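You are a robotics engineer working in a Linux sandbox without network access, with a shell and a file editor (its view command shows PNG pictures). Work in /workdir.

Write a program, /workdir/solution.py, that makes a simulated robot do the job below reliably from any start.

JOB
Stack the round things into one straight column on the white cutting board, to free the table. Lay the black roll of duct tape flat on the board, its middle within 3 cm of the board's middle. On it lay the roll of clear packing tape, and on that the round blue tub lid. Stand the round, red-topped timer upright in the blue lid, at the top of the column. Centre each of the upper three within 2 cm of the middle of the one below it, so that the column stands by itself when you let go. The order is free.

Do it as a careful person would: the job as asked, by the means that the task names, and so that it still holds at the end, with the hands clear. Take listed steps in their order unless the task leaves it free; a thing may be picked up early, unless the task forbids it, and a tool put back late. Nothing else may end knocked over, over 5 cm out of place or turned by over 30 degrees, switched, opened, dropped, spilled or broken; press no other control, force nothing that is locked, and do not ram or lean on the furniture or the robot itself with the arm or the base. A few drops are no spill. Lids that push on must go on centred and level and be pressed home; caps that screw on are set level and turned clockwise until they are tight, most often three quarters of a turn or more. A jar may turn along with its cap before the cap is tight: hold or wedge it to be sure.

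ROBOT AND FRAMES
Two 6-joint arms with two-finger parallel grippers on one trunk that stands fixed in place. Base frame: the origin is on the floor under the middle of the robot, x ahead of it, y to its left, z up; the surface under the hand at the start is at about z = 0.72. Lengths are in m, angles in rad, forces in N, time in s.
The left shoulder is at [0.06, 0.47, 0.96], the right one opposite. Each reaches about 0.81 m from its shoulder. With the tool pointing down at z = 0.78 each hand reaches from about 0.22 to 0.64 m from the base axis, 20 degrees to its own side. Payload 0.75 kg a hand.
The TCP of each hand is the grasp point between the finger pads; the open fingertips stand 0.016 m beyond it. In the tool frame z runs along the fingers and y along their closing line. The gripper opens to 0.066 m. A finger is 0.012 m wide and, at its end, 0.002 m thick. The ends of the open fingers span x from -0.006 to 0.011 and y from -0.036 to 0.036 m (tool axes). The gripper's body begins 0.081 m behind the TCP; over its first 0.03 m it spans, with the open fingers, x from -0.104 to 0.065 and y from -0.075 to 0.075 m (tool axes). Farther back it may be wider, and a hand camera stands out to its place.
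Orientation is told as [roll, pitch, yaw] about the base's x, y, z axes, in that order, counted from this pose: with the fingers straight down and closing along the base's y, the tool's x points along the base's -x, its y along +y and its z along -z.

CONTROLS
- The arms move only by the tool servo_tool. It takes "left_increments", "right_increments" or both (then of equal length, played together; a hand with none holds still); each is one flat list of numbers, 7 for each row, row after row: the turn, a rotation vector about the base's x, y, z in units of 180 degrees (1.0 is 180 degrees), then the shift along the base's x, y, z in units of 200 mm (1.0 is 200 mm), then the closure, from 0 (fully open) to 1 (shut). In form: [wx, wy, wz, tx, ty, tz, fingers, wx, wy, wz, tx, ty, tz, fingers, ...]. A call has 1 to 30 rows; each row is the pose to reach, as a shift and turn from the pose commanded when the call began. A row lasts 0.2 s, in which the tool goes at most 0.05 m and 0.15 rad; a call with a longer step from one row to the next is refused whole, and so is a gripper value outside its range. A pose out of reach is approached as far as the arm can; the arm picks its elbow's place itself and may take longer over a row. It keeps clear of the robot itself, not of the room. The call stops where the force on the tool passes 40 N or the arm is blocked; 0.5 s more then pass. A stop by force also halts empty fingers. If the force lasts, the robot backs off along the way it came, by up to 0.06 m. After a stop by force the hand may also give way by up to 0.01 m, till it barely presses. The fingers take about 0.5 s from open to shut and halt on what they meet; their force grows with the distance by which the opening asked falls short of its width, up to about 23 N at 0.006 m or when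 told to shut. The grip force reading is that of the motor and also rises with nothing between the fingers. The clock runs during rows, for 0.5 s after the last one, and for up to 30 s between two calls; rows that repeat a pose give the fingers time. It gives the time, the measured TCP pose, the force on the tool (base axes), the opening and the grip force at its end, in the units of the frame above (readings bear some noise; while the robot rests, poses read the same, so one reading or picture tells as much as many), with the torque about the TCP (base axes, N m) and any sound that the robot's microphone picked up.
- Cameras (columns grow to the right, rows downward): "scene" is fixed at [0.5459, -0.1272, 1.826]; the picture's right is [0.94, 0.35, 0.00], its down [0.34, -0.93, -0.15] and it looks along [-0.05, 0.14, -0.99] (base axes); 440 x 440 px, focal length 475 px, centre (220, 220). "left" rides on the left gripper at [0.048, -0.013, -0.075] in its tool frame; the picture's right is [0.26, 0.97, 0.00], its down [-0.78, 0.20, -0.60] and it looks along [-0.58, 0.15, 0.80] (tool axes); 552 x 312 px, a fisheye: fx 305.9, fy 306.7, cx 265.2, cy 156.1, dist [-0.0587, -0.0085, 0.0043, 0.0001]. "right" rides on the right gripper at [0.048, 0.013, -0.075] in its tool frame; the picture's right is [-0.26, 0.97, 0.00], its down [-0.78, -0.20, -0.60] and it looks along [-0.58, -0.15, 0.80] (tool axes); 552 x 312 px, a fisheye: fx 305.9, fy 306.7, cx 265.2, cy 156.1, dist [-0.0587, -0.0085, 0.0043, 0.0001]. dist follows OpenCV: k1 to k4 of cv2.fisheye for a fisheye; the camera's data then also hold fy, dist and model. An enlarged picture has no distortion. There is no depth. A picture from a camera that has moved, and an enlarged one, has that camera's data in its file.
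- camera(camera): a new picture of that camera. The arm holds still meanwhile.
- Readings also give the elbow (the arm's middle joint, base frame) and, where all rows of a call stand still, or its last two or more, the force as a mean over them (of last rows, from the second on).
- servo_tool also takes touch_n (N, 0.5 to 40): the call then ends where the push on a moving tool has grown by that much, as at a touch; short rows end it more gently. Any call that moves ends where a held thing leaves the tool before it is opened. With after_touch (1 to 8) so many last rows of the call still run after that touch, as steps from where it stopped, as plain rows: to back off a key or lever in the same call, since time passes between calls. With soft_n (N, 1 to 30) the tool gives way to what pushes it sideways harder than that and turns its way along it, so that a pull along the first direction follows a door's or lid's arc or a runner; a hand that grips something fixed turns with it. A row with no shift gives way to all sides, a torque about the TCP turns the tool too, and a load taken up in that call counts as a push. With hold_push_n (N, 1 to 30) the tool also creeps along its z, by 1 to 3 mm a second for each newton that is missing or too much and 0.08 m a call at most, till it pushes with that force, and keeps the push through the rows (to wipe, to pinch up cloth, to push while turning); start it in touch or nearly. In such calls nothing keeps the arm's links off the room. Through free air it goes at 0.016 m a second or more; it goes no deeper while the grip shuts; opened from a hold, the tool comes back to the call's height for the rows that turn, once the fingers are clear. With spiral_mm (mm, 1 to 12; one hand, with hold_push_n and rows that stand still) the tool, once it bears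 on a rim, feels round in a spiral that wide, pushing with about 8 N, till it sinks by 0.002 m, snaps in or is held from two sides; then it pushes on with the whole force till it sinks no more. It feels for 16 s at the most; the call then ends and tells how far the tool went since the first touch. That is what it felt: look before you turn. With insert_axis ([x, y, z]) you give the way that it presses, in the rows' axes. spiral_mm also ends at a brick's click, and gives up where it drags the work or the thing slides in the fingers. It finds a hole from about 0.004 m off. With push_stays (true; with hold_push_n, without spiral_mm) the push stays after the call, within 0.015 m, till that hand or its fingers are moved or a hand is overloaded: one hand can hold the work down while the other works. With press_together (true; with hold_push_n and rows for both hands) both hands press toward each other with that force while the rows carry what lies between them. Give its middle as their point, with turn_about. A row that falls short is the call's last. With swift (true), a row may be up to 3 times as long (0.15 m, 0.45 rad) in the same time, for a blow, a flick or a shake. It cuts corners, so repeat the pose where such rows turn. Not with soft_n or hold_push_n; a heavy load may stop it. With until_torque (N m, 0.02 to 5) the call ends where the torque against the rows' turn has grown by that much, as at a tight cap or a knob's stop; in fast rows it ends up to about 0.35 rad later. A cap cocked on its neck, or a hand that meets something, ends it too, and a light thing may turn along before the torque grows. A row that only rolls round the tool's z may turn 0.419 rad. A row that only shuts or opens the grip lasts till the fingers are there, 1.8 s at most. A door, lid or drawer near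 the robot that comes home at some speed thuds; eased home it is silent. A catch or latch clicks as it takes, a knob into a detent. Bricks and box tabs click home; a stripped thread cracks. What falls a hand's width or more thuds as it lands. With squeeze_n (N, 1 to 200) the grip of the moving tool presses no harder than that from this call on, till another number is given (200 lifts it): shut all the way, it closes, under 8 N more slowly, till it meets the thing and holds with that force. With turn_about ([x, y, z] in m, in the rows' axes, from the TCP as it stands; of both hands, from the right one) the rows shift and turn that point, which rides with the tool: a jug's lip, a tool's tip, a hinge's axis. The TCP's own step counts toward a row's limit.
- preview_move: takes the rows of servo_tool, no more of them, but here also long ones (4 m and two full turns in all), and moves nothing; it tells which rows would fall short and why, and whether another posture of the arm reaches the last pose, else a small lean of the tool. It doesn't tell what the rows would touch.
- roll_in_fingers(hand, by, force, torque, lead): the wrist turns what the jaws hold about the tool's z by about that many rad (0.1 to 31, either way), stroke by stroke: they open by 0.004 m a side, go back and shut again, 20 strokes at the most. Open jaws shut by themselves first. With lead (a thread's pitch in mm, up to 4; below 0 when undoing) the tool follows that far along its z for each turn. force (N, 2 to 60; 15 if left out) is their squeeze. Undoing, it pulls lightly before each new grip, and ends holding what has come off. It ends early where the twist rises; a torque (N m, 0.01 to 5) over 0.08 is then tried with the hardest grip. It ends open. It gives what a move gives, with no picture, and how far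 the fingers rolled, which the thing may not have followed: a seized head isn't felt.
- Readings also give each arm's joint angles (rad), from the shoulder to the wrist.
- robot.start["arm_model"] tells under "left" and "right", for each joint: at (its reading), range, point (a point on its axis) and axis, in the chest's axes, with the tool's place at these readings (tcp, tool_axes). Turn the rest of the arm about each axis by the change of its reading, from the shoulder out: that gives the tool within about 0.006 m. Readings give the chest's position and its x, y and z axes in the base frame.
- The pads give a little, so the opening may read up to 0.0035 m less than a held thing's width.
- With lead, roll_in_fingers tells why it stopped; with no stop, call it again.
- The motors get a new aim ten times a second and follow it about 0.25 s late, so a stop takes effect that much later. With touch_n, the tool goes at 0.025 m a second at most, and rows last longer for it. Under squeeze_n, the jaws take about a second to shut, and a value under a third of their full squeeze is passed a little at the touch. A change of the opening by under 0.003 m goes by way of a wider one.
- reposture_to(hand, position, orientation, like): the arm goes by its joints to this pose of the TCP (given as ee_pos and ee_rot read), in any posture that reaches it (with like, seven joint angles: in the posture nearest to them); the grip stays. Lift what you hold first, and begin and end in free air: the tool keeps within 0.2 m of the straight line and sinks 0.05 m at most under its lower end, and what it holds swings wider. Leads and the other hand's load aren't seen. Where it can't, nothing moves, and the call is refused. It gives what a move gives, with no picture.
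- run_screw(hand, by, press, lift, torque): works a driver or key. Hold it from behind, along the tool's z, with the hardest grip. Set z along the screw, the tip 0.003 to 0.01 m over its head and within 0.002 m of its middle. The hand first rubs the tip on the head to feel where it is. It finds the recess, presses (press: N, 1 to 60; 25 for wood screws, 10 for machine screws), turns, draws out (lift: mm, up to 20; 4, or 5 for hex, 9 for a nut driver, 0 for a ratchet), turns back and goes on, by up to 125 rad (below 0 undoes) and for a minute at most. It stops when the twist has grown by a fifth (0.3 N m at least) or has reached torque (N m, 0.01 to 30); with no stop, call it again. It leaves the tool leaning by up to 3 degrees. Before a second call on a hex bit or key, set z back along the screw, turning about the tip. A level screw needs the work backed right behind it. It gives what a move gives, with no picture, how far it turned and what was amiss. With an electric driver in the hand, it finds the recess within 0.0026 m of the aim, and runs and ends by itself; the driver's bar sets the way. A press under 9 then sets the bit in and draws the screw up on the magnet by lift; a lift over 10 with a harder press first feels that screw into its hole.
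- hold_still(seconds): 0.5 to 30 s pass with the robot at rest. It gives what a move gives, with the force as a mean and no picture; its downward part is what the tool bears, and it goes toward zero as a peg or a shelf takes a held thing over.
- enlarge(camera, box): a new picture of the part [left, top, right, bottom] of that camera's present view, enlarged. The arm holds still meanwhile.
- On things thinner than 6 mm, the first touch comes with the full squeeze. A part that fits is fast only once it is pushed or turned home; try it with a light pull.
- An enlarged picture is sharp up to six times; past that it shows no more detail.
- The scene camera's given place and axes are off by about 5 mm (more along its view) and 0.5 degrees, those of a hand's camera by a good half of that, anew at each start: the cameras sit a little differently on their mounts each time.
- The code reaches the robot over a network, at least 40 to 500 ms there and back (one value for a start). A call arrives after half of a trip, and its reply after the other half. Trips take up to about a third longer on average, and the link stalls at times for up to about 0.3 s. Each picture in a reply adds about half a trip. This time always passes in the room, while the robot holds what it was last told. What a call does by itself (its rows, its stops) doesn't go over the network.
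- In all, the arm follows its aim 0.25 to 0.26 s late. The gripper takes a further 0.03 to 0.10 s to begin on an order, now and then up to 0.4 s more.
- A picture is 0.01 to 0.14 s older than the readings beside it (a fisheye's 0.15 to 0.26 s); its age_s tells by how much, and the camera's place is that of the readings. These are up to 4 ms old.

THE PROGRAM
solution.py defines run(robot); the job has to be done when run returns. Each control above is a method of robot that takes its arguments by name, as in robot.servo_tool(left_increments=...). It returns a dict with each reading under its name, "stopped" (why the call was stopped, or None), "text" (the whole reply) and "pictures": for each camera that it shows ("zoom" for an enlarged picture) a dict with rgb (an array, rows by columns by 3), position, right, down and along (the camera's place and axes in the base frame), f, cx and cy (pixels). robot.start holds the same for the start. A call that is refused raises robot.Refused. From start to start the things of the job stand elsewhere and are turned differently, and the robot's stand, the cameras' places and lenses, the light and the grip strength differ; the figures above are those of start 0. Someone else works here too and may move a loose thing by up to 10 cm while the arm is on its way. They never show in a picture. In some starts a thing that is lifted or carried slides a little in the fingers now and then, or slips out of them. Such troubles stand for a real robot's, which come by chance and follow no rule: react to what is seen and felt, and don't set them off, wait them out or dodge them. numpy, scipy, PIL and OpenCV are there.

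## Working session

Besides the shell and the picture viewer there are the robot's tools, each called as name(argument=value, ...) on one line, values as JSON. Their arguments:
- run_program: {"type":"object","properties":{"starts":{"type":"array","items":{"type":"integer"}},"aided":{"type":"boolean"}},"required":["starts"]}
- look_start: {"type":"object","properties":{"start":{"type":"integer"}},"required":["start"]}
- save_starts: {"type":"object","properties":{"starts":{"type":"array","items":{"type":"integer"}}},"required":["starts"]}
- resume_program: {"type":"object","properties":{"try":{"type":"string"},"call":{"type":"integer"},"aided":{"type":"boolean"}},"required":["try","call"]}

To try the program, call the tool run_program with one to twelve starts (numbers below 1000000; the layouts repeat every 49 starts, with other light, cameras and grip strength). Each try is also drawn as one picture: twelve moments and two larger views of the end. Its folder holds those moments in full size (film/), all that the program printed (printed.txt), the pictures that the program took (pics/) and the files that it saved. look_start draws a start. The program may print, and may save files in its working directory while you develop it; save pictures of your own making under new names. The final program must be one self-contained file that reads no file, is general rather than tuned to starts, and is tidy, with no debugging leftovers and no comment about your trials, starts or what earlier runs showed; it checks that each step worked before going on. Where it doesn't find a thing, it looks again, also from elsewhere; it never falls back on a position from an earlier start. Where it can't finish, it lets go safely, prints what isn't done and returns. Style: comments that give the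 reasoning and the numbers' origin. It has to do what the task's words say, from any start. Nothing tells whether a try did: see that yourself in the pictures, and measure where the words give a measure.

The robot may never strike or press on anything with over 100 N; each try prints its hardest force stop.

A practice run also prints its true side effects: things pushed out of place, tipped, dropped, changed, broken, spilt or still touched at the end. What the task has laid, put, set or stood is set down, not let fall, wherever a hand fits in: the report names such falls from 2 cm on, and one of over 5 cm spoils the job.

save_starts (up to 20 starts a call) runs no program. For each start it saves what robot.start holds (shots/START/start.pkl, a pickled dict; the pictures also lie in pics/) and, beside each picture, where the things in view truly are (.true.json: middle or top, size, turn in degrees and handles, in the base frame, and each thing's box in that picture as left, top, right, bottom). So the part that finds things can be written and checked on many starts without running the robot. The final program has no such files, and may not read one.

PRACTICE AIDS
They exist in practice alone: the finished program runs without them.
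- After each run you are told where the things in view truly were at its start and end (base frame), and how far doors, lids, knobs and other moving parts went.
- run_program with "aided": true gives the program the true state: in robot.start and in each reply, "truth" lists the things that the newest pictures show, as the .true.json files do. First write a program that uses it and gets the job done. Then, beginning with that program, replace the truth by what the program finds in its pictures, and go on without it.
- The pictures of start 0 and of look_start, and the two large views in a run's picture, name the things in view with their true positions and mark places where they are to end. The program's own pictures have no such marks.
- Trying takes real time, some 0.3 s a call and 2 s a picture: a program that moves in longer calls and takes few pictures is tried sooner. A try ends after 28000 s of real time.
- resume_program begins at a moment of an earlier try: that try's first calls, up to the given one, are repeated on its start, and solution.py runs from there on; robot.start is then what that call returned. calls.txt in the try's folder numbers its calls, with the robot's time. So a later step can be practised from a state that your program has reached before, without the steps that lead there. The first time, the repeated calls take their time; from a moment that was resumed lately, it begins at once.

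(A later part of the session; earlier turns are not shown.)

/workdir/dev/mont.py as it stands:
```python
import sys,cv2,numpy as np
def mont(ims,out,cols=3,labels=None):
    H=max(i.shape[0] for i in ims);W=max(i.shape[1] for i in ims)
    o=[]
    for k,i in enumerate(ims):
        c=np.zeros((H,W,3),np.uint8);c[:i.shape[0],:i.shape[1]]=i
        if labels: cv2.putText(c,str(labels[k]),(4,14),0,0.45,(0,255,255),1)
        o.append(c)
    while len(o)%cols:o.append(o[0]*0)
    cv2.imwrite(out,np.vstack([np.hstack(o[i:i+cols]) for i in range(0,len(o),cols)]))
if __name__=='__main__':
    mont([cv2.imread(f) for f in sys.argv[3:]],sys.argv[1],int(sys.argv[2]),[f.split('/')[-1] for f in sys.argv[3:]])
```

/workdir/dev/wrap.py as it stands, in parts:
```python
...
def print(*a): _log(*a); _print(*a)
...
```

View /workdir/dev/a.png

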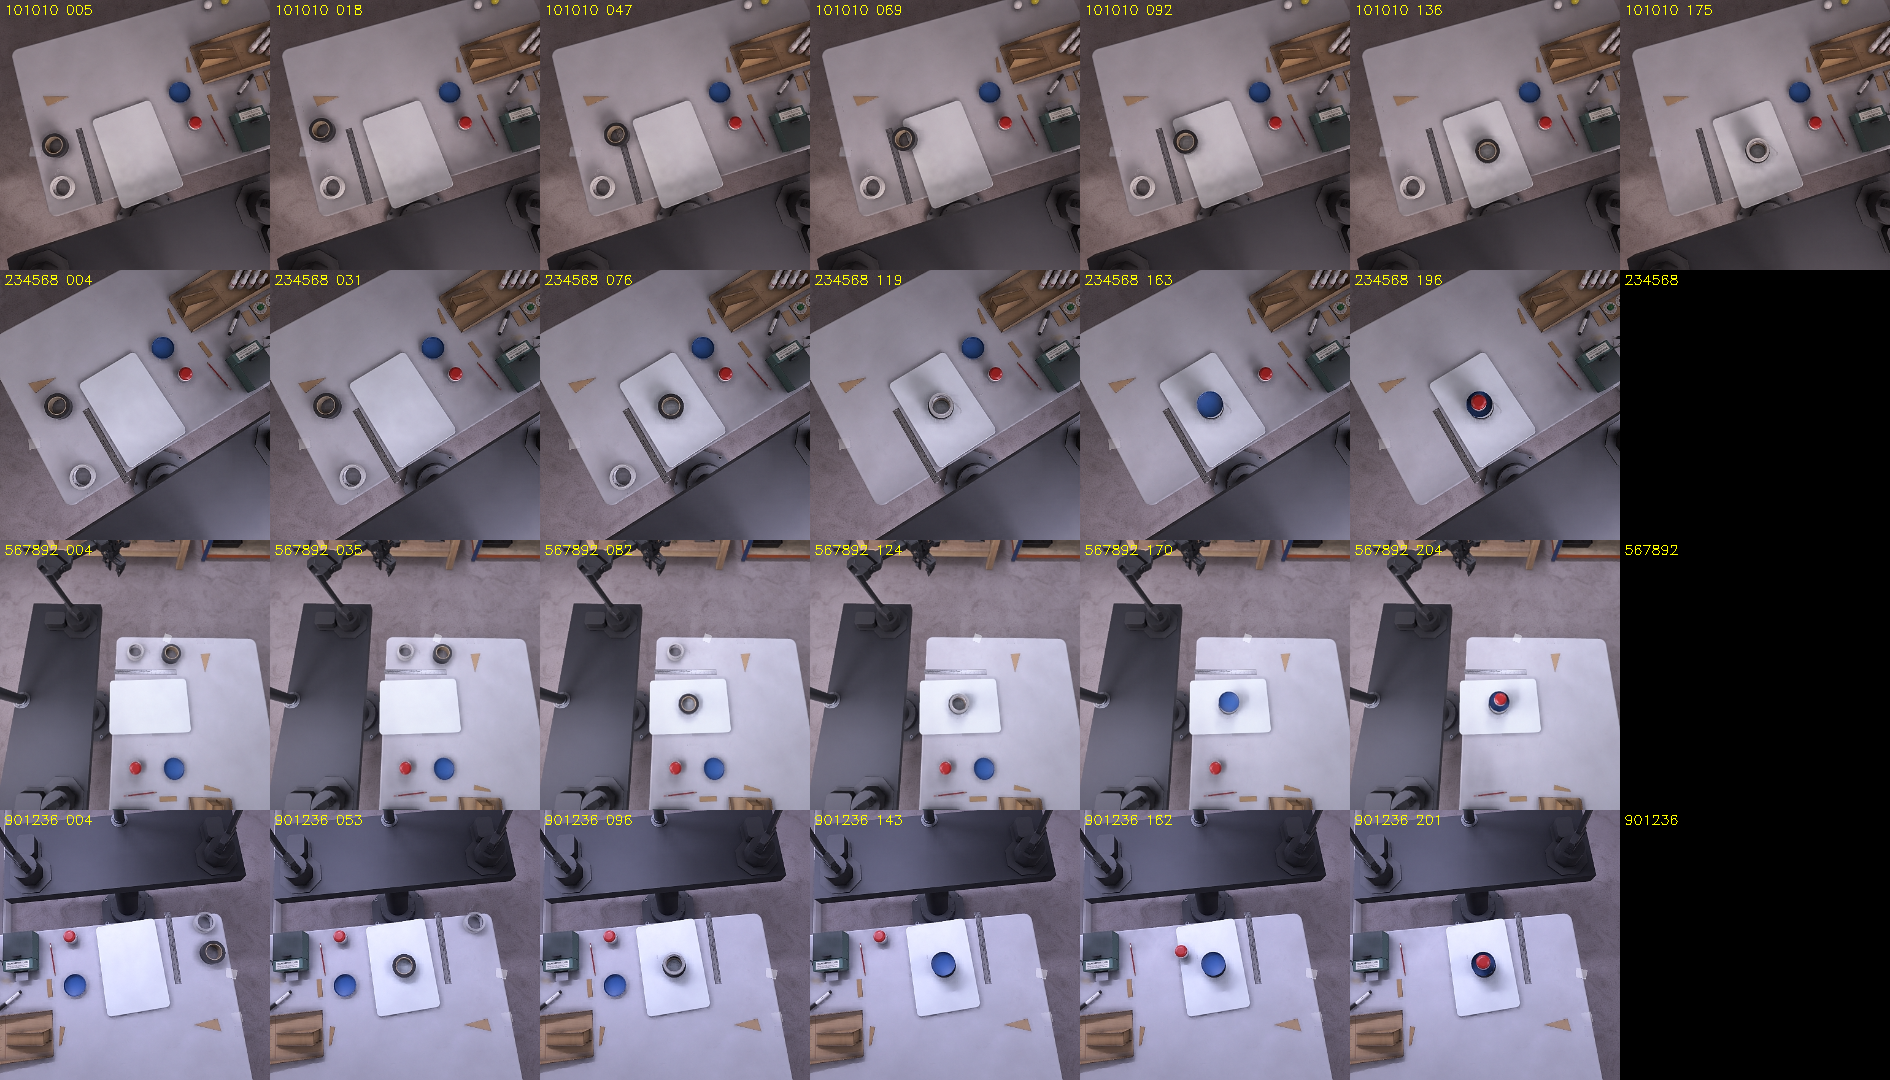

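View /workdir/runs/033_start101010/film.png

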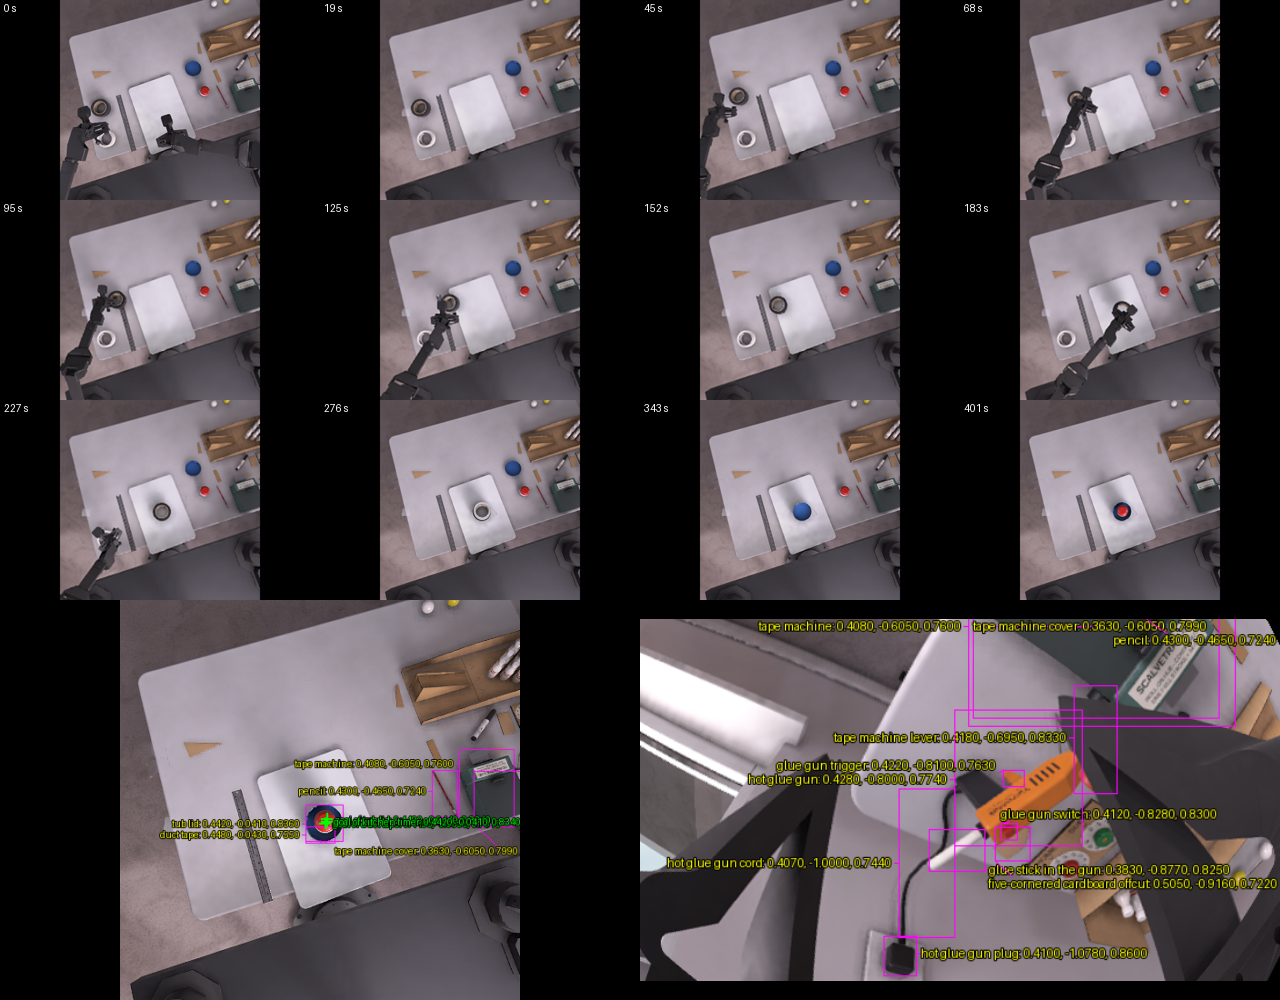

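run_program(starts=[112233,223344,334455,445566,556677,667788,778899,889900,990011,121212])

```text
start 112233: the program ran to its end; ended at 245 s after 159 calls; force stops 0; side effects: none; picture: runs/034_start112233/film.png
truly, at the start (base frame, m): duct tape middle [0.703, 0.256, 0.744], turned -23.0 degrees; cutting board top [0.479, -0.049, 0.731], turned -88.0 degrees; packing tape roll middle [0.368, 0.319, 0.744], turned 81.0 degrees; tub lid middle [0.603, -0.314, 0.729], turned -139.0 degrees; kitchen timer middle [0.418, -0.356, 0.737], turned -14.0 degrees; cutting board middle [0.479, -0.049, 0.726], turned -88.0 degrees; timer dial middle [0.418, -0.356, 0.768], turned to 0.0 degrees (shut 0.0, open 355.0); steel ruler middle [0.456, 0.158, 0.721], turned -180.0 degrees
truly, at the end (base frame, m): duct tape middle [0.486, -0.048, 0.755], turned -16.0 degrees; cutting board top [0.479, -0.049, 0.731], turned -88.0 degrees; packing tape roll middle [0.478, -0.046, 0.803], turned -27.0 degrees; tub lid middle [0.478, -0.044, 0.836], turned -118.0 degrees; kitchen timer middle [0.482, -0.04, 0.849], turned 30.0 degrees; tape machine cover middle [0.363, -0.655, 0.799], turned to -0.0 degrees (shut 0.0, open 105.0); tape machine lever middle [0.418, -0.745, 0.833], turned to -0.0 degrees (shut 0.0, open 65.0); glue gun switch middle [0.411, -0.878, 0.83], slid to 0.0 (shut 0.0, open 0.007); tape machine middle [0.408, -0.655, 0.76], turned -90.0 degrees; glue stick in the gun middle [0.383, -0.927, 0.825], slid to 0.0 (shut 0.0, open 0.055); hot glue gun middle [0.428, -0.85, 0.774], turned 60.0 degrees; glue gun trigger middle [0.422, -0.86, 0.763], turned to -0.0 degrees (shut 0.0, open 20.0); pencil middle [0.43, -0.515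, 0.724], turned 7.0 degrees; marker pen middle [0.615, -0.731, 0.729], turned -55.0 degrees
truly, parts that move: timer dial turns from 0 (shut) to 355 (open) degrees: 0 at the start, 0 to 0 on the way, 0 at the end; tape machine cover turns from 0 (shut) to 105 (open) degrees: -0 at the start, -0 to -0 on the way, -0 at the end; tape machine lever turns from 0 (shut) to 65 (open) degrees: -0 at the start, -0 to -0 on the way, -0 at the end; glue gun switch slides from 0 (shut) to 7 (open) mm: 0 at the start, 0 to 0 on the way, 0 at the end; glue stick in the gun slides from 0 (shut) to 55 (open) mm: 0 at the start, 0 to 0 on the way, 0 at the end; glue gun trigger turns from 0 (shut) to 20 (open) degrees: -0 at the start, -0 to -0 on the way, -0 at the end; loose tape end turns from -12 (shut) to 100 (open) degrees: 0 at the start, 0 to 2.3 on the way, 2.2 at the end; bend of the front tape strip turns from 0 (shut) to 100 (open) degrees: -0.2 at the start, -0.2 to -0.2 on the way, -0.2 at the end
Looking again after this: the duct tape has been moved.
The column stands.

start 223344: the program ran to its end; ended at 353 s after 210 calls; force stops 0; side effects: none; picture: runs/034_start223344/film.png
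truly, at the start (base frame, m): duct tape middle [0.675, 0.358, 0.744], turned 157.0 degrees; cutting board top [0.529, -0.075, 0.731], turned -88.0 degrees; packing tape roll middle [0.492, 0.235, 0.744], turned -102.0 degrees; tub lid middle [0.723, -0.336, 0.729], turned 100.0 degrees; kitchen timer middle [0.491, -0.306, 0.737], turned 41.0 degrees; cutting board middle [0.529, -0.075, 0.726], turned -88.0 degrees; timer dial middle [0.491, -0.306, 0.768], turned to 0.0 degrees (shut 0.0, open 355.0); loose tape end middle [0.545, 0.283, 0.744], turned to 0.0 degrees (shut -12.0, open 100.0); steel ruler middle [0.506, 0.132, 0.721], turned -180.0 degrees; pencil middle [0.48, -0.415, 0.724], turned 7.0 degrees
truly, at the end (base frame, m): duct tape middle [0.528, -0.076, 0.755], turned 91.0 degrees; packing tape roll middle [0.528, -0.075, 0.803], turned -127.0 degrees; tub lid middle [0.531, -0.07, 0.836], turned 115.0 degrees; kitchen timer middle [0.53, -0.071, 0.849], turned 86.0 degrees; tape machine lever middle [0.468, -0.645, 0.833], turned to -0.0 degrees (shut 0.0, open 65.0); glue gun switch middle [0.461, -0.778, 0.83], slid to 0.0 (shut 0.0, open 0.007); glue stick in the gun middle [0.433, -0.827, 0.825], slid to 0.0 (shut 0.0, open 0.055); tape machine cover middle [0.413, -0.555, 0.799], turned to -0.0 degrees (shut 0.0, open 105.0); hot glue gun middle [0.478, -0.75, 0.774], turned 60.0 degrees; glue gun trigger middle [0.472, -0.76, 0.763], turned to -0.0 degrees (shut 0.0, open 20.0); tape machine middle [0.458, -0.555, 0.76], turned -90.0 degrees; hot glue gun plug middle [0.46, -1.028, 0.86], turned 180.0 degrees; hot glue gun cord middle [0.457, -0.95, 0.744]; five-cornered cardboard offcut middle [0.555, -0.866, 0.722], turned -78.0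 degrees
truly, parts that move: timer dial turns from 0 (shut) to 355 (open) degrees: 0 at the start, 0 to 0 on the way, 0 at the end; loose tape end turns from -12 (shut) to 100 (open) degrees: 0 at the start, 0 to 1.3 on the way, 0.9 at the end; tape machine lever turns from 0 (shut) to 65 (open) degrees: -0 at the start, -0 to -0 on the way, -0 at the end; glue gun switch slides from 0 (shut) to 7 (open) mm: 0 at the start, 0 to 0 on the way, 0 at the end; glue stick in the gun slides from 0 (shut) to 55 (open) mm: 0 at the start, 0 to 0 on the way, 0 at the end; tape machine cover turns from 0 (shut) to 105 (open) degrees: -0 at the start, -0 to -0 on the way, -0 at the end; glue gun trigger turns from 0 (shut) to 20 (open) degrees: -0 at the start, -0 to -0 on the way, -0 at the end; end of the front tape strip turns from 0 (shut) to 150 (open) degrees: -0.1 at the start, -0.1 to -0.1 on the way, -0.1 at the end
The column stands.

start 334455: the program ran to its end; ended at 274 s after 179 calls; force stops 0; side effects: none; picture: runs/034_start334455/film.png
truly, at the start (base frame, m): duct tape middle [0.725, 0.255, 0.744], turned -67.0 degrees; cutting board top [0.48, -0.112, 0.731], turned -92.0 degrees; packing tape roll middle [0.444, 0.254, 0.744], turned -85.0 degrees; tub lid middle [0.666, -0.351, 0.729], turned 87.0 degrees; kitchen timer middle [0.545, -0.345, 0.737], turned -101.0 degrees; cutting board middle [0.48, -0.112, 0.726], turned -92.0 degrees; steel ruler middle [0.456, 0.107, 0.721], turned -180.0 degrees; timer dial middle [0.545, -0.345, 0.768], turned to 0.0 degrees (shut 0.0, open 355.0); pencil middle [0.43, -0.415, 0.724], turned 7.0 degrees
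truly, at the end (base frame, m): duct tape middle [0.474, -0.129, 0.755], turned -109.0 degrees; cutting board top [0.48, -0.112, 0.731], turned -92.0 degrees; packing tape roll middle [0.473, -0.132, 0.803], turned -110.0 degrees; tub lid middle [0.474, -0.132, 0.836], turned 134.0 degrees; kitchen timer middle [0.48, -0.126, 0.849], turned -79.0 degrees; tape machine lever middle [0.418, -0.645, 0.833], turned to -0.0 degrees (shut 0.0, open 65.0); glue gun switch middle [0.411, -0.778, 0.83], slid to 0.0 (shut 0.0, open 0.007); glue stick in the gun middle [0.383, -0.827, 0.825], slid to 0.0 (shut 0.0, open 0.055); tape machine cover middle [0.363, -0.555, 0.799], turned to -0.0 degrees (shut 0.0, open 105.0); hot glue gun middle [0.428, -0.75, 0.774], turned 60.0 degrees; glue gun trigger middle [0.422, -0.76, 0.763], turned to -0.0 degrees (shut 0.0, open 20.0); tape machine middle [0.408, -0.555, 0.76], turned -90.0 degrees; hot glue gun plug middle [0.41, -1.028, 0.86], turned 180.0 degrees; hot glue gun cord middle [0.407, -0.95, 0.744]; five-cornered cardboard offcut middle [0.505, -0.866, 0.722], turned -78.0 degrees; pencil middle [0.43, -0.415, 0.724], turned 7.0 degrees
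truly, parts that move: timer dial turns from 0 (shut) to 355 (open) degrees: 0 at the start, 0 to 0 on the way, 0 at the end; tape machine lever turns from 0 (shut) to 65 (open) degrees: -0 at the start, -0 to -0 on the way, -0 at the end; glue gun switch slides from 0 (shut) to 7 (open) mm: 0 at the start, 0 to 0 on the way, 0 at the end; glue stick in the gun slides from 0 (shut) to 55 (open) mm: 0 at the start, 0 to 0 on the way, 0 at the end; tape machine cover turns from 0 (shut) to 105 (open) degrees: -0 at the start, -0 to -0 on the way, -0 at the end; glue gun trigger turns from 0 (shut) to 20 (open) degrees: -0 at the start, -0 to -0 on the way, -0 at the end; loose tape end turns from -12 (shut) to 100 (open) degrees: 0 at the start, 0 to 1 on the way, 1 at the end; end of the middle tape strip turns from 0 (shut) to 150 (open) degrees: -24 at the start, -24 to -24 on the way, -24 at the end
The column stands.

start 445566: the program ran to its end; ended at 230 s after 155 calls; force stops 0; side effects: none; picture: runs/034_start445566/film.png
truly, at the start (base frame, m): duct tape middle [0.754, 0.347, 0.744], turned -147.0 degrees; cutting board top [0.529, -0.029, 0.731], turned -88.0 degrees; packing tape roll middle [0.37, 0.319, 0.744], turned 87.0 degrees; tub lid middle [0.683, -0.277, 0.729], turned -162.0 degrees; kitchen timer middle [0.544, -0.245, 0.737], turned 94.0 degrees; loose tape end middle [0.326, 0.263, 0.744], turned to 0.0 degrees (shut -12.0, open 100.0); cutting board middle [0.529, -0.029, 0.726], turned -88.0 degrees; steel ruler middle [0.506, 0.178, 0.721], turned -180.0 degrees; timer dial middle [0.544, -0.245, 0.768], turned to 0.0 degrees (shut 0.0, open 355.0)
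truly, at the end (base frame, m): duct tape middle [0.527, -0.03, 0.755], turned -154.0 degrees; cutting board top [0.529, -0.029, 0.731], turned -88.0 degrees; packing tape roll middle [0.524, -0.028, 0.803], turned 155.0 degrees; tub lid middle [0.533, -0.023, 0.836], turned -130.0 degrees; kitchen timer middle [0.533, -0.02, 0.849], turned 145.0 degrees; tape machine lever middle [0.468, -0.645, 0.833], turned to -0.0 degrees (shut 0.0, open 65.0); glue gun switch middle [0.461, -0.778, 0.83], slid to 0.0 (shut 0.0, open 0.007); glue stick in the gun middle [0.433, -0.827, 0.825], slid to 0.0 (shut 0.0, open 0.055); tape machine cover middle [0.413, -0.555, 0.799], turned to -0.0 degrees (shut 0.0, open 105.0); hot glue gun middle [0.478, -0.75, 0.774], turned 60.0 degrees; glue gun trigger middle [0.472, -0.76, 0.763], turned to -0.0 degrees (shut 0.0, open 20.0); tape machine middle [0.458, -0.555, 0.76], turned -90.0 degrees; hot glue gun plug middle [0.46, -1.028, 0.86], turned 180.0 degrees; hot glue gun cord middle [0.457, -0.95, 0.744]; five-cornered cardboard offcut middle [0.555, -0.866, 0.722], turned -78.0 degrees; pencil middle [0.48, -0.415, 0.724], turned 7.0 degrees
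truly, parts that move: loose tape end turns from -12 (shut) to 100 (open) degrees: 0 at the start, -1.6 to 0 on the way, -1.6 at the end; timer dial turns from 0 (shut) to 355 (open) degrees: 0 at the start, 0 to 0 on the way, 0 at the end; tape machine lever turns from 0 (shut) to 65 (open) degrees: -0 at the start, -0 to -0 on the way, -0 at the end; glue stick in the gun slides from 0 (shut) to 55 (open) mm: 0 at the start, 0 to 0 on the way, 0 at the end; tape machine cover turns from 0 (shut) to 105 (open) degrees: -0 at the start, -0 to -0 on the way, -0 at the end; end of the front tape strip turns from 0 (shut) to 150 (open) degrees: -0.1 at the start, -0.1 to -0.1 on the way, -0.1 at the end; end of the back tape strip turns from 0 (shut) to 150 (open) degrees: -23.9 at the start, -23.9 to -23.9 on the way, -23.9 at the end; bend of the front tape strip turns from 0 (shut) to 100 (open) degrees: -0.2 at the start, -0.2 to -0.2 on the way, -0.2 at the end
The column stands.

start 556677: the program ran to its end; ended at 288 s after 174 calls; force stops 0; side effects: none; picture: runs/034_start556677/film.png
truly, at the start (base frame, m): duct tape middle [0.679, 0.32, 0.744], turned -86.0 degrees; cutting board top [0.479, -0.021, 0.731], turned -88.0 degrees; packing tape roll middle [0.356, 0.266, 0.744], turned -180.0 degrees; tub lid middle [0.569, -0.346, 0.729], turned 126.0 degrees; kitchen timer middle [0.429, -0.301, 0.737], turned 137.0 degrees; loose tape end middle [0.414, 0.225, 0.744], turned to 0.0 degrees (shut -12.0, open 100.0); cutting board middle [0.479, -0.021, 0.726], turned -88.0 degrees; timer dial middle [0.429, -0.301, 0.768], turned to 0.0 degrees (shut 0.0, open 355.0); steel ruler middle [0.456, 0.186, 0.721], turned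 -179.0 degrees
truly, at the end (base frame, m): duct tape middle [0.479, -0.024, 0.755], turned -82.0 degrees; packing tape roll middle [0.475, -0.028, 0.803], turned -114.0 degrees; tub lid middle [0.469, -0.028, 0.836], turned 126.0 degrees; kitchen timer middle [0.478, -0.023, 0.849], turned -176.0 degrees; tape machine lever middle [0.418, -0.695, 0.833], turned to -0.0 degrees (shut 0.0, open 65.0); tape machine cover middle [0.363, -0.605, 0.799], turned to -0.0 degrees (shut 0.0, open 105.0); glue gun switch middle [0.412, -0.828, 0.83], slid to 0.0 (shut 0.0, open 0.007); glue stick in the gun middle [0.383, -0.877, 0.825], slid to 0.0 (shut 0.0, open 0.055); hot glue gun middle [0.428, -0.8, 0.774], turned 60.0 degrees; tape machine middle [0.408, -0.605, 0.76], turned -90.0 degrees; glue gun trigger middle [0.422, -0.81, 0.763], turned to -0.0 degrees (shut 0.0, open 20.0); pencil middle [0.43, -0.465, 0.724], turned 7.0 degrees; hot glue gun plug middle [0.41, -1.078, 0.86], turned -180.0 degrees; hot glue gun cord middle [0.407, -1.0, 0.744]; five-cornered cardboard offcut middle [0.505, -0.916, 0.722], turned -78.0 degrees; cardboard patch middle [0.6, -0.762, 0.722], turned -5.0 degrees
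truly, parts that move: loose tape end turns from -12 (shut) to 100 (open) degrees: 0 at the start, -11.4 to 0 on the way, -11.3 at the end; timer dial turns from 0 (shut) to 355 (open) degrees: 0 at the start, 0 to 0 on the way, 0 at the end; tape machine lever turns from 0 (shut) to 65 (open) degrees: -0 at the start, -0 to -0 on the way, -0 at the end; tape machine cover turns from 0 (shut) to 105 (open) degrees: -0 at the start, -0 to -0 on the way, -0 at the end; glue gun switch slides from 0 (shut) to 7 (open) mm: 0 at the start, 0 to 0 on the way, 0 at the end; glue stick in the gun slides from 0 (shut) to 55 (open) mm: 0 at the start, 0 to 0 on the way, 0 at the end; glue gun trigger turns from 0 (shut) to 20 (open) degrees: -0 at the start, -0 to -0 on the way, -0 at the end; end of the front tape strip turns from 0 (shut) to 150 (open) degrees: -0.1 at the start, -0.1 to -0.1 on the way, -0.1 at the end
Looking again after this: stopped in row 14 (left hand): the held thing left the tool; the commanded pose is now the measured one.
Looking again after this: the right hand's camera does not show the tub lid where it was.
The column stands.

start 667788: the program ran to its end; ended at 362 s after 223 calls; force stops 0; side effects: none; picture: runs/034_start667788/film.png
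truly, at the start (base frame, m): duct tape middle [0.473, 0.248, 0.744], turned -80.0 degrees; cutting board top [0.449, -0.142, 0.731], turned 95.0 degrees; packing tape roll middle [0.338, 0.2, 0.744], turned -94.0 degrees; tub lid middle [0.648, -0.4, 0.729], turned -175.0 degrees; kitchen timer middle [0.418, -0.375, 0.737], turned -95.0 degrees; loose tape end middle [0.383, 0.255, 0.744], turned to 0.0 degrees (shut -12.0, open 100.0); cutting board middle [0.449, -0.142, 0.726], turned 95.0 degrees; steel ruler middle [0.456, 0.058, 0.721], turned -180.0 degrees; timer dial middle [0.418, -0.375, 0.768], turned to 0.0 degrees (shut 0.0, open 355.0)
truly, at the end (base frame, m): duct tape middle [0.445, -0.143, 0.755], turned -134.0 degrees; packing tape roll middle [0.449, -0.14, 0.803], turned -166.0 degrees; tub lid middle [0.454, -0.135, 0.836], turned -152.0 degrees; kitchen timer middle [0.458, -0.135, 0.849], turned -73.0 degrees; tape machine lever middle [0.418, -0.695, 0.833], turned to -0.0 degrees (shut 0.0, open 65.0); tape machine cover middle [0.363, -0.605, 0.799], turned to -0.0 degrees (shut 0.0, open 105.0); glue gun switch middle [0.411, -0.828, 0.83], slid to 0.0 (shut 0.0, open 0.007); glue stick in the gun middle [0.383, -0.877, 0.825], slid to 0.0 (shut 0.0, open 0.055); hot glue gun middle [0.428, -0.8, 0.774], turned 60.0 degrees; tape machine middle [0.408, -0.605, 0.76], turned -90.0 degrees; glue gun trigger middle [0.422, -0.81, 0.763], turned to -0.0 degrees (shut 0.0, open 20.0); pencil middle [0.43, -0.465, 0.724], turned 7.0 degrees; hot glue gun plug middle [0.41, -1.078, 0.86], turned 180.0 degrees; hot glue gun cord middle [0.407, -1.0, 0.744]; five-cornered cardboard offcut middle [0.505, -0.916, 0.722], turned -78.0 degrees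; marker pen middle [0.615, -0.681, 0.729], turned -55.0 degrees
truly, parts that move: loose tape end turns from -12 (shut) to 100 (open) degrees: 0 at the start, 0 to 1.1 on the way, 0.8 at the end; timer dial turns from 0 (shut) to 355 (open) degrees: 0 at the start, 0 to 0 on the way, 0 at the end; tape machine lever turns from 0 (shut) to 65 (open) degrees: -0 at the start, -0 to -0 on the way, -0 at the end; tape machine cover turns from 0 (shut) to 105 (open) degrees: -0 at the start, -0 to -0 on the way, -0 at the end; glue gun switch slides from 0 (shut) to 7 (open) mm: 0 at the start, 0 to 0 on the way, 0 at the end; glue stick in the gun slides from 0 (shut) to 55 (open) mm: 0 at the start, 0 to 0 on the way, 0 at the end; glue gun trigger turns from 0 (shut) to 20 (open) degrees: -0 at the start, -0 to -0 on the way, -0 at the end; end of the front tape strip turns from 0 (shut) to 150 (open) degrees: -0.1 at the start, -0.1 to -0.1 on the way, -0.1 at the end
Looking again after this: the left hand's camera does not show the duct tape where it was.
The column stands.

start 778899: the program ran to its end; ended at 224 s after 150 calls; force stops 0; side effects: none; picture: runs/034_start778899/film.png
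truly, at the start (base frame, m): duct tape middle [0.711, 0.279, 0.744], turned -169.0 degrees; cutting board top [0.5, -0.063, 0.731], turned 92.0 degrees; packing tape roll middle [0.525, 0.296, 0.744], turned -71.0 degrees; tub lid middle [0.652, -0.323, 0.729], turned 68.0 degrees; kitchen timer middle [0.484, -0.324, 0.737], turned -17.0 degrees; steel ruler middle [0.456, 0.154, 0.721], turned -180.0 degrees; loose tape end middle [0.544, 0.364, 0.744], turned to 0.0 degrees (shut -12.0, open 100.0); cutting board middle [0.5, -0.063, 0.726], turned 92.0 degrees; timer dial middle [0.484, -0.324, 0.768], turned to 0.0 degrees (shut 0.0, open 355.0); pencil middle [0.43, -0.415, 0.724], turned 7.0 degrees
truly, at the end (base frame, m): duct tape middle [0.512, -0.065, 0.755], turned -179.0 degrees; cutting board top [0.5, -0.063, 0.731], turned 92.0 degrees; packing tape roll middle [0.498, -0.066, 0.803], turned 178.0 degrees; tub lid middle [0.496, -0.067, 0.836], turned 81.0 degrees; kitchen timer middle [0.5, -0.063, 0.849], turned 14.0 degrees; tape machine lever middle [0.418, -0.645, 0.833], turned to -0.0 degrees (shut 0.0, open 65.0); glue gun switch middle [0.411, -0.778, 0.83], slid to 0.0 (shut 0.0, open 0.007); glue stick in the gun middle [0.383, -0.827, 0.825], slid to 0.0 (shut 0.0, open 0.055); tape machine cover middle [0.363, -0.555, 0.799], turned to -0.0 degrees (shut 0.0, open 105.0); hot glue gun middle [0.428, -0.75, 0.774], turned 60.0 degrees; glue gun trigger middle [0.422, -0.76, 0.763], turned to -0.0 degrees (shut 0.0, open 20.0); tape machine middle [0.408, -0.555, 0.76], turned -90.0 degrees; hot glue gun plug middle [0.41, -1.028, 0.86], turned 180.0 degrees; hot glue gun cord middle [0.407, -0.95, 0.744]; five-cornered cardboard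 offcut middle [0.505, -0.866, 0.722], turned -78.0 degrees; pencil middle [0.43, -0.415, 0.724], turned 7.0 degrees
truly, parts that move: loose tape end turns from -12 (shut) to 100 (open) degrees: 0 at the start, 0 to 2.5 on the way, 2.5 at the end; timer dial turns from 0 (shut) to 355 (open) degrees: 0 at the start, 0 to 0 on the way, 0 at the end; tape machine lever turns from 0 (shut) to 65 (open) degrees: -0 at the start, -0 to -0 on the way, -0 at the end; glue gun switch slides from 0 (shut) to 7 (open) mm: 0 at the start, 0 to 0 on the way, 0 at the end; glue stick in the gun slides from 0 (shut) to 55 (open) mm: 0 at the start, 0 to 0 on the way, 0 at the end; tape machine cover turns from 0 (shut) to 105 (open) degrees: -0 at the start, -0 to -0 on the way, -0 at the end; glue gun trigger turns from 0 (shut) to 20 (open) degrees: -0 at the start, -0 to -0 on the way, -0 at the end; bend of the front tape strip turns from 0 (shut) to 100 (open) degrees: -0.2 at the start, -0.2 to -0.2 on the way, -0.2 at the end
The column stands.

start 889900: the program ran to its end; ended at 286 s after 150 calls; force stops 0; side effects: none; picture: runs/034_start889900/film.png
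truly, at the start (base frame, m): duct tape middle [0.735, 0.321, 0.744], turned -94.0 degrees; cutting board top [0.479, -0.029, 0.731], turned -88.0 degrees; packing tape roll middle [0.433, 0.381, 0.744], turned -84.0 degrees; tub lid middle [0.618, -0.282, 0.729], turned -81.0 degrees; kitchen timer middle [0.483, -0.262, 0.737], turned 106.0 degrees; cutting board middle [0.479, -0.029, 0.726], turned -88.0 degrees; steel ruler middle [0.456, 0.178, 0.721], turned -179.0 degrees; loose tape end middle [0.468, 0.443, 0.744], turned to 0.0 degrees (shut -12.0, open 100.0); timer dial middle [0.483, -0.262, 0.768], turned to 0.0 degrees (shut 0.0, open 355.0); pencil middle [0.43, -0.365, 0.724], turned 7.0 degrees
truly, at the end (base frame, m): duct tape middle [0.474, -0.033, 0.755], turned -142.0 degrees; cutting board top [0.479, -0.029, 0.731], turned -87.0 degrees; packing tape roll middle [0.473, -0.03, 0.803], turned 158.0 degrees; tub lid middle [0.477, -0.031, 0.836], turned -67.0 degrees; kitchen timer middle [0.478, -0.028, 0.849], turned 130.0 degrees; glue gun switch middle [0.412, -0.728, 0.83], slid to 0.0 (shut 0.0, open 0.007); glue stick in the gun middle [0.383, -0.777, 0.825], slid to 0.0 (shut 0.0, open 0.055); tape machine lever middle [0.418, -0.595, 0.833], turned to -0.0 degrees (shut 0.0, open 65.0); hot glue gun middle [0.428, -0.7, 0.774], turned 60.0 degrees; glue gun trigger middle [0.422, -0.71, 0.763], turned to -0.0 degrees (shut 0.0, open 20.0); tape machine cover middle [0.363, -0.505, 0.799], turned to -0.0 degrees (shut 0.0, open 105.0); hot glue gun plug middle [0.41, -0.978, 0.86], turned -180.0 degrees; tape machine middle [0.408, -0.505, 0.76], turned -90.0 degrees; hot glue gun cord middle [0.407, -0.9, 0.744]; five-cornered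 cardboard offcut middle [0.505, -0.816, 0.722], turned -78.0 degrees; cardboard patch middle [0.6, -0.662, 0.722], turned -5.0 degrees
truly, parts that move: loose tape end turns from -12 (shut) to 100 (open) degrees: 0 at the start, -0.6 to 0 on the way, -0.5 at the end; timer dial turns from 0 (shut) to 355 (open) degrees: 0 at the start, 0 to 0 on the way, 0 at the end; tape machine lever turns from 0 (shut) to 65 (open) degrees: -0 at the start, -0 to -0 on the way, -0 at the end; tape machine cover turns from 0 (shut) to 105 (open) degrees: -0 at the start, -0 to -0 on the way, -0 at the end; guest score wheel turns from 0 (shut) to 300 (open) degrees: 0 at the start, 0 to 0 on the way, 0 at the end; home score wheel turns from 0 (shut) to 300 (open) degrees: 0 at the start, 0 to 0 on the way, 0 at the end; end of the front tape strip turns from 0 (shut) to 150 (open) degrees: -0.1 at the start, -0.1 to -0.1 on the way, -0.1 at the end; end of the middle tape strip turns from 0 (shut) to 150 (open) degrees: -24 at the start, -24 to -24 on the way, -24 at the end
The column stands.

start 990011: the program ran to its end; ended at 322 s after 236 calls; force stops 0; side effects: none; picture: runs/034_start990011/film.png
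truly, at the start (base frame, m): duct tape middle [0.6, 0.22, 0.744], turned 75.0 degrees; cutting board top [0.466, -0.177, 0.731], turned 91.0 degrees; packing tape roll middle [0.33, 0.287, 0.744], turned 178.0 degrees; tub lid middle [0.615, -0.429, 0.729], turned 28.0 degrees; kitchen timer middle [0.384, -0.408, 0.737], turned 104.0 degrees; cutting board middle [0.466, -0.177, 0.726], turned 91.0 degrees; timer dial middle [0.384, -0.408, 0.768], turned to 0.0 degrees (shut 0.0, open 355.0); steel ruler middle [0.456, 0.039, 0.721], turned -180.0 degrees; pencil middle [0.43, -0.515, 0.724], turned 7.0 degrees
truly, at the end (base frame, m): duct tape middle [0.464, -0.18, 0.755], turned 15.0 degrees; packing tape roll middle [0.463, -0.179, 0.803], turned 60.0 degrees; tub lid middle [0.468, -0.178, 0.836], turned 29.0 degrees; kitchen timer middle [0.472, -0.172, 0.849], turned 131.0 degrees; tape machine cover middle [0.363, -0.655, 0.799], turned to -0.0 degrees (shut 0.0, open 105.0); tape machine lever middle [0.418, -0.745, 0.833], turned to -0.0 degrees (shut 0.0, open 65.0); glue gun switch middle [0.411, -0.878, 0.83], slid to 0.0 (shut 0.0, open 0.007); tape machine middle [0.408, -0.655, 0.76], turned -90.0 degrees; glue stick in the gun middle [0.383, -0.927, 0.825], slid to 0.0 (shut 0.0, open 0.055); hot glue gun middle [0.428, -0.85, 0.774], turned 60.0 degrees; glue gun trigger middle [0.422, -0.86, 0.763], turned to -0.0 degrees (shut 0.0, open 20.0); pencil middle [0.43, -0.515, 0.724], turned 7.0 degrees; marker pen middle [0.615, -0.731, 0.729], turned -55.0 degrees; cardboard strip middle [0.575, -0.535, 0.722], turned 3.0 degrees; cardboard patch middle [0.6, -0.812, 0.722], turned -5.0 degrees
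truly, parts that move: timer dial turns from 0 (shut) to 355 (open) degrees: 0 at the start, 0 to 0 on the way, 0 at the end; tape machine cover turns from 0 (shut) to 105 (open) degrees: -0 at the start, -0 to -0 on the way, -0 at the end; tape machine lever turns from 0 (shut) to 65 (open) degrees: -0 at the start, -0 to -0 on the way, -0 at the end; glue gun trigger turns from 0 (shut) to 20 (open) degrees: -0 at the start, -0 to -0 on the way, -0 at the end; loose tape end turns from -12 (shut) to 100 (open) degrees: 0 at the start, 0 to 0.1 on the way, 0.1 at the end; end of the front tape strip turns from 0 (shut) to 150 (open) degrees: -0.1 at the start, -0.1 to -0.1 on the way, -0.1 at the end; bend of the front tape strip turns from 0 (shut) to 100 (open) degrees: -0.2 at the start, -0.2 to -0.2 on the way, -0.2 at the end; end of the back tape strip turns from 0 (shut) to 150 (open) degrees: -23.9 at the start, -23.9 to -23.9 on the way, -23.9 at the end
The column stands.

start 121212: the program ran to its end; ended at 332 s after 242 calls; force stops 0; side effects: none; picture: runs/034_start121212/film.png
truly, at the start (base frame, m): duct tape middle [0.664, 0.255, 0.744], turned -165.0 degrees; cutting board top [0.543, -0.061, 0.731], turned -93.0 degrees; packing tape roll middle [0.419, 0.327, 0.744], turned -158.0 degrees; tub lid middle [0.674, -0.32, 0.729], turned -55.0 degrees; kitchen timer middle [0.49, -0.361, 0.737], turned 17.0 degrees; cutting board middle [0.543, -0.061, 0.726], turned -93.0 degrees; timer dial middle [0.49, -0.361, 0.768], turned to 0.0 degrees (shut 0.0, open 355.0); steel ruler middle [0.506, 0.158, 0.721], turned -180.0 degrees; pencil middle [0.43, -0.465, 0.724], turned 7.0 degrees
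truly, at the end (base frame, m): duct tape middle [0.542, -0.067, 0.755], turned 108.0 degrees; packing tape roll middle [0.549, -0.064, 0.803], turned 117.0 degrees; tub lid middle [0.547, -0.064, 0.836], turned -35.0 degrees; kitchen timer middle [0.553, -0.062, 0.849], turned 85.0 degrees; tape machine lever middle [0.418, -0.695, 0.833], turned to -0.0 degrees (shut 0.0, open 65.0); tape machine cover middle [0.363, -0.605, 0.799], turned to -0.0 degrees (shut 0.0, open 105.0); glue gun switch middle [0.412, -0.828, 0.83], slid to 0.0 (shut 0.0, open 0.007); glue stick in the gun middle [0.383, -0.877, 0.825], slid to 0.0 (shut 0.0, open 0.055); hot glue gun middle [0.428, -0.8, 0.774], turned 60.0 degrees; glue gun trigger middle [0.422, -0.81, 0.763], turned to -0.0 degrees (shut 0.0, open 20.0); tape machine middle [0.408, -0.605, 0.76], turned -90.0 degrees; pencil middle [0.43, -0.465, 0.724], turned 7.0 degrees; hot glue gun plug middle [0.41, -1.078, 0.86], turned -180.0 degrees; hot glue gun cord middle [0.407, -1.0, 0.744]; five-cornered cardboard offcut middle [0.505, -0.916, 0.722], turned -78.0 degrees; cardboard patch middle [0.6, -0.762, 0.722], turned -5.0 degrees
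truly, parts that move: timer dial turns from 0 (shut) to 355 (open) degrees: 0 at the start, 0 to 0 on the way, 0 at the end; tape machine lever turns from 0 (shut) to 65 (open) degrees: -0 at the start, -0 to -0 on the way, -0 at the end; tape machine cover turns from 0 (shut) to 105 (open) degrees: -0 at the start, -0 to -0 on the way, -0 at the end; glue gun trigger turns from 0 (shut) to 20 (open) degrees: -0 at the start, -0 to -0 on the way, -0 at the end; loose tape end turns from -12 (shut) to 100 (open) degrees: 0 at the start, 0 to 2.5 on the way, 2.5 at the end; end of the front tape strip turns from 0 (shut) to 150 (open) degrees: -0.1 at the start, -0.1 to -0.1 on the way, -0.1 at the end; bend of the front tape strip turns from 0 (shut) to 100 (open) degrees: -0.2 at the start, -0.2 to -0.2 on the way, -0.2 at the end; end of the back tape strip turns from 0 (shut) to 150 (open) degrees: -23.9 at the start, -23.9 to -23.9 on the way, -23.9 at the end
The column stands.
```

```bash
cd /workdir && python - <<'E'
import numpy as np,glob,sys,cv2
D={112233:[(479,-49),(486,-48),(478,-46),(478,-44),(482,-40)],223344:[(529,-75),(528,-76),(528,-75),(531,-70),(530,-71)],
334455:[(480,-112),(474,-129),(473,-132),(474,-132),(480,-126)],445566:[(529,-29),(527,-30),(524,-28),(533,-23),(533,-20)],
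556677:[(479,-21),(479,-24),(475,-28),(469,-28),(478,-23)],667788:[(449,-142),(445,-143),(449,-140),(454,-135),(458,-135)],
778899:[(500,-63),(512,-65),(498,-66),(496,-67),(500,-63)],889900:[(479,-29),(474,-33),(473,-30),(477,-31),(478,-28)],
990011:[(466,-177),(464,-180),(463,-179),(468,-178),(472,-172)],121212:[(543,-61),(542,-67),(549,-64),(547,-64),(553,-62)]}
o=np.array([np.linalg.norm(np.diff(v,axis=0),axis=1) for v in D.values()]); print('max offsets mm',o.max(0).round(1))
sys.path.insert(0,'dev')
from mont import mont
ims=[];lab=[]
for d in sorted(glob.glob('runs/03[34]_*')):
    f=sorted(glob.glob(d+'/pics/*_zoom.png'))[-1]; ims.append(cv2.resize(cv2.imread(f),(190,190))); lab.append(d.split('start')[1])
mont(ims,'dev/a.png',8,lab)
E
grep -c -E "left the tool|slipped" runs/03[34]_*/printed.txt | grep -v ':0'; md5sum solution.py dev/final_033.py runs/034_start121212/solution.py runs/033_start101010/solution.py
```

```text
max offsets mm [18.  14.  10.3 10.3]
runs/033_start101010/printed.txt:3
runs/033_start234568/printed.txt:1
runs/033_start567892/printed.txt:1
runs/033_start901236/printed.txt:1
runs/034_start556677/printed.txt:1
9d5194e30d6e7d3055db4a8e682cdd9c  solution.py
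9d5194e30d6e7d3055db4a8e682cdd9c  dev/final_033.py
9d5194e30d6e7d3055db4a8e682cdd9c  runs/034_start121212/solution.py
9d5194e30d6e7d3055db4a8e682cdd9c  runs/033_start101010/solution.py
```

View /workdir/dev/a.png

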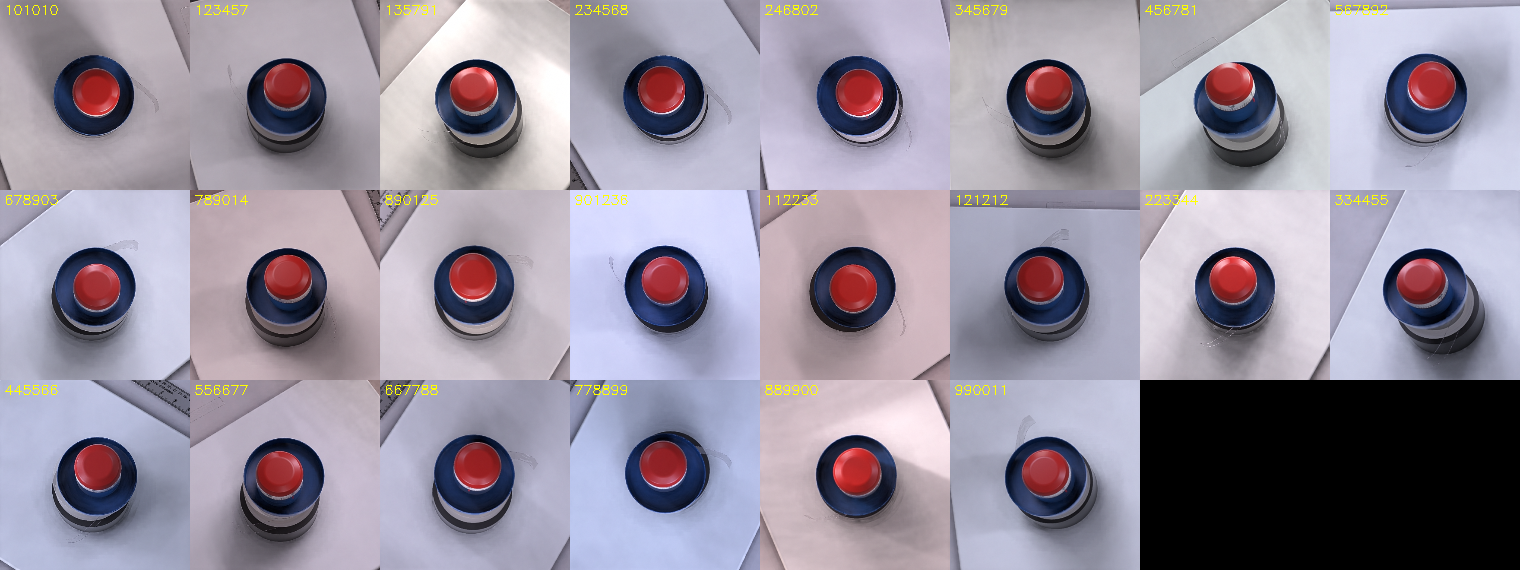

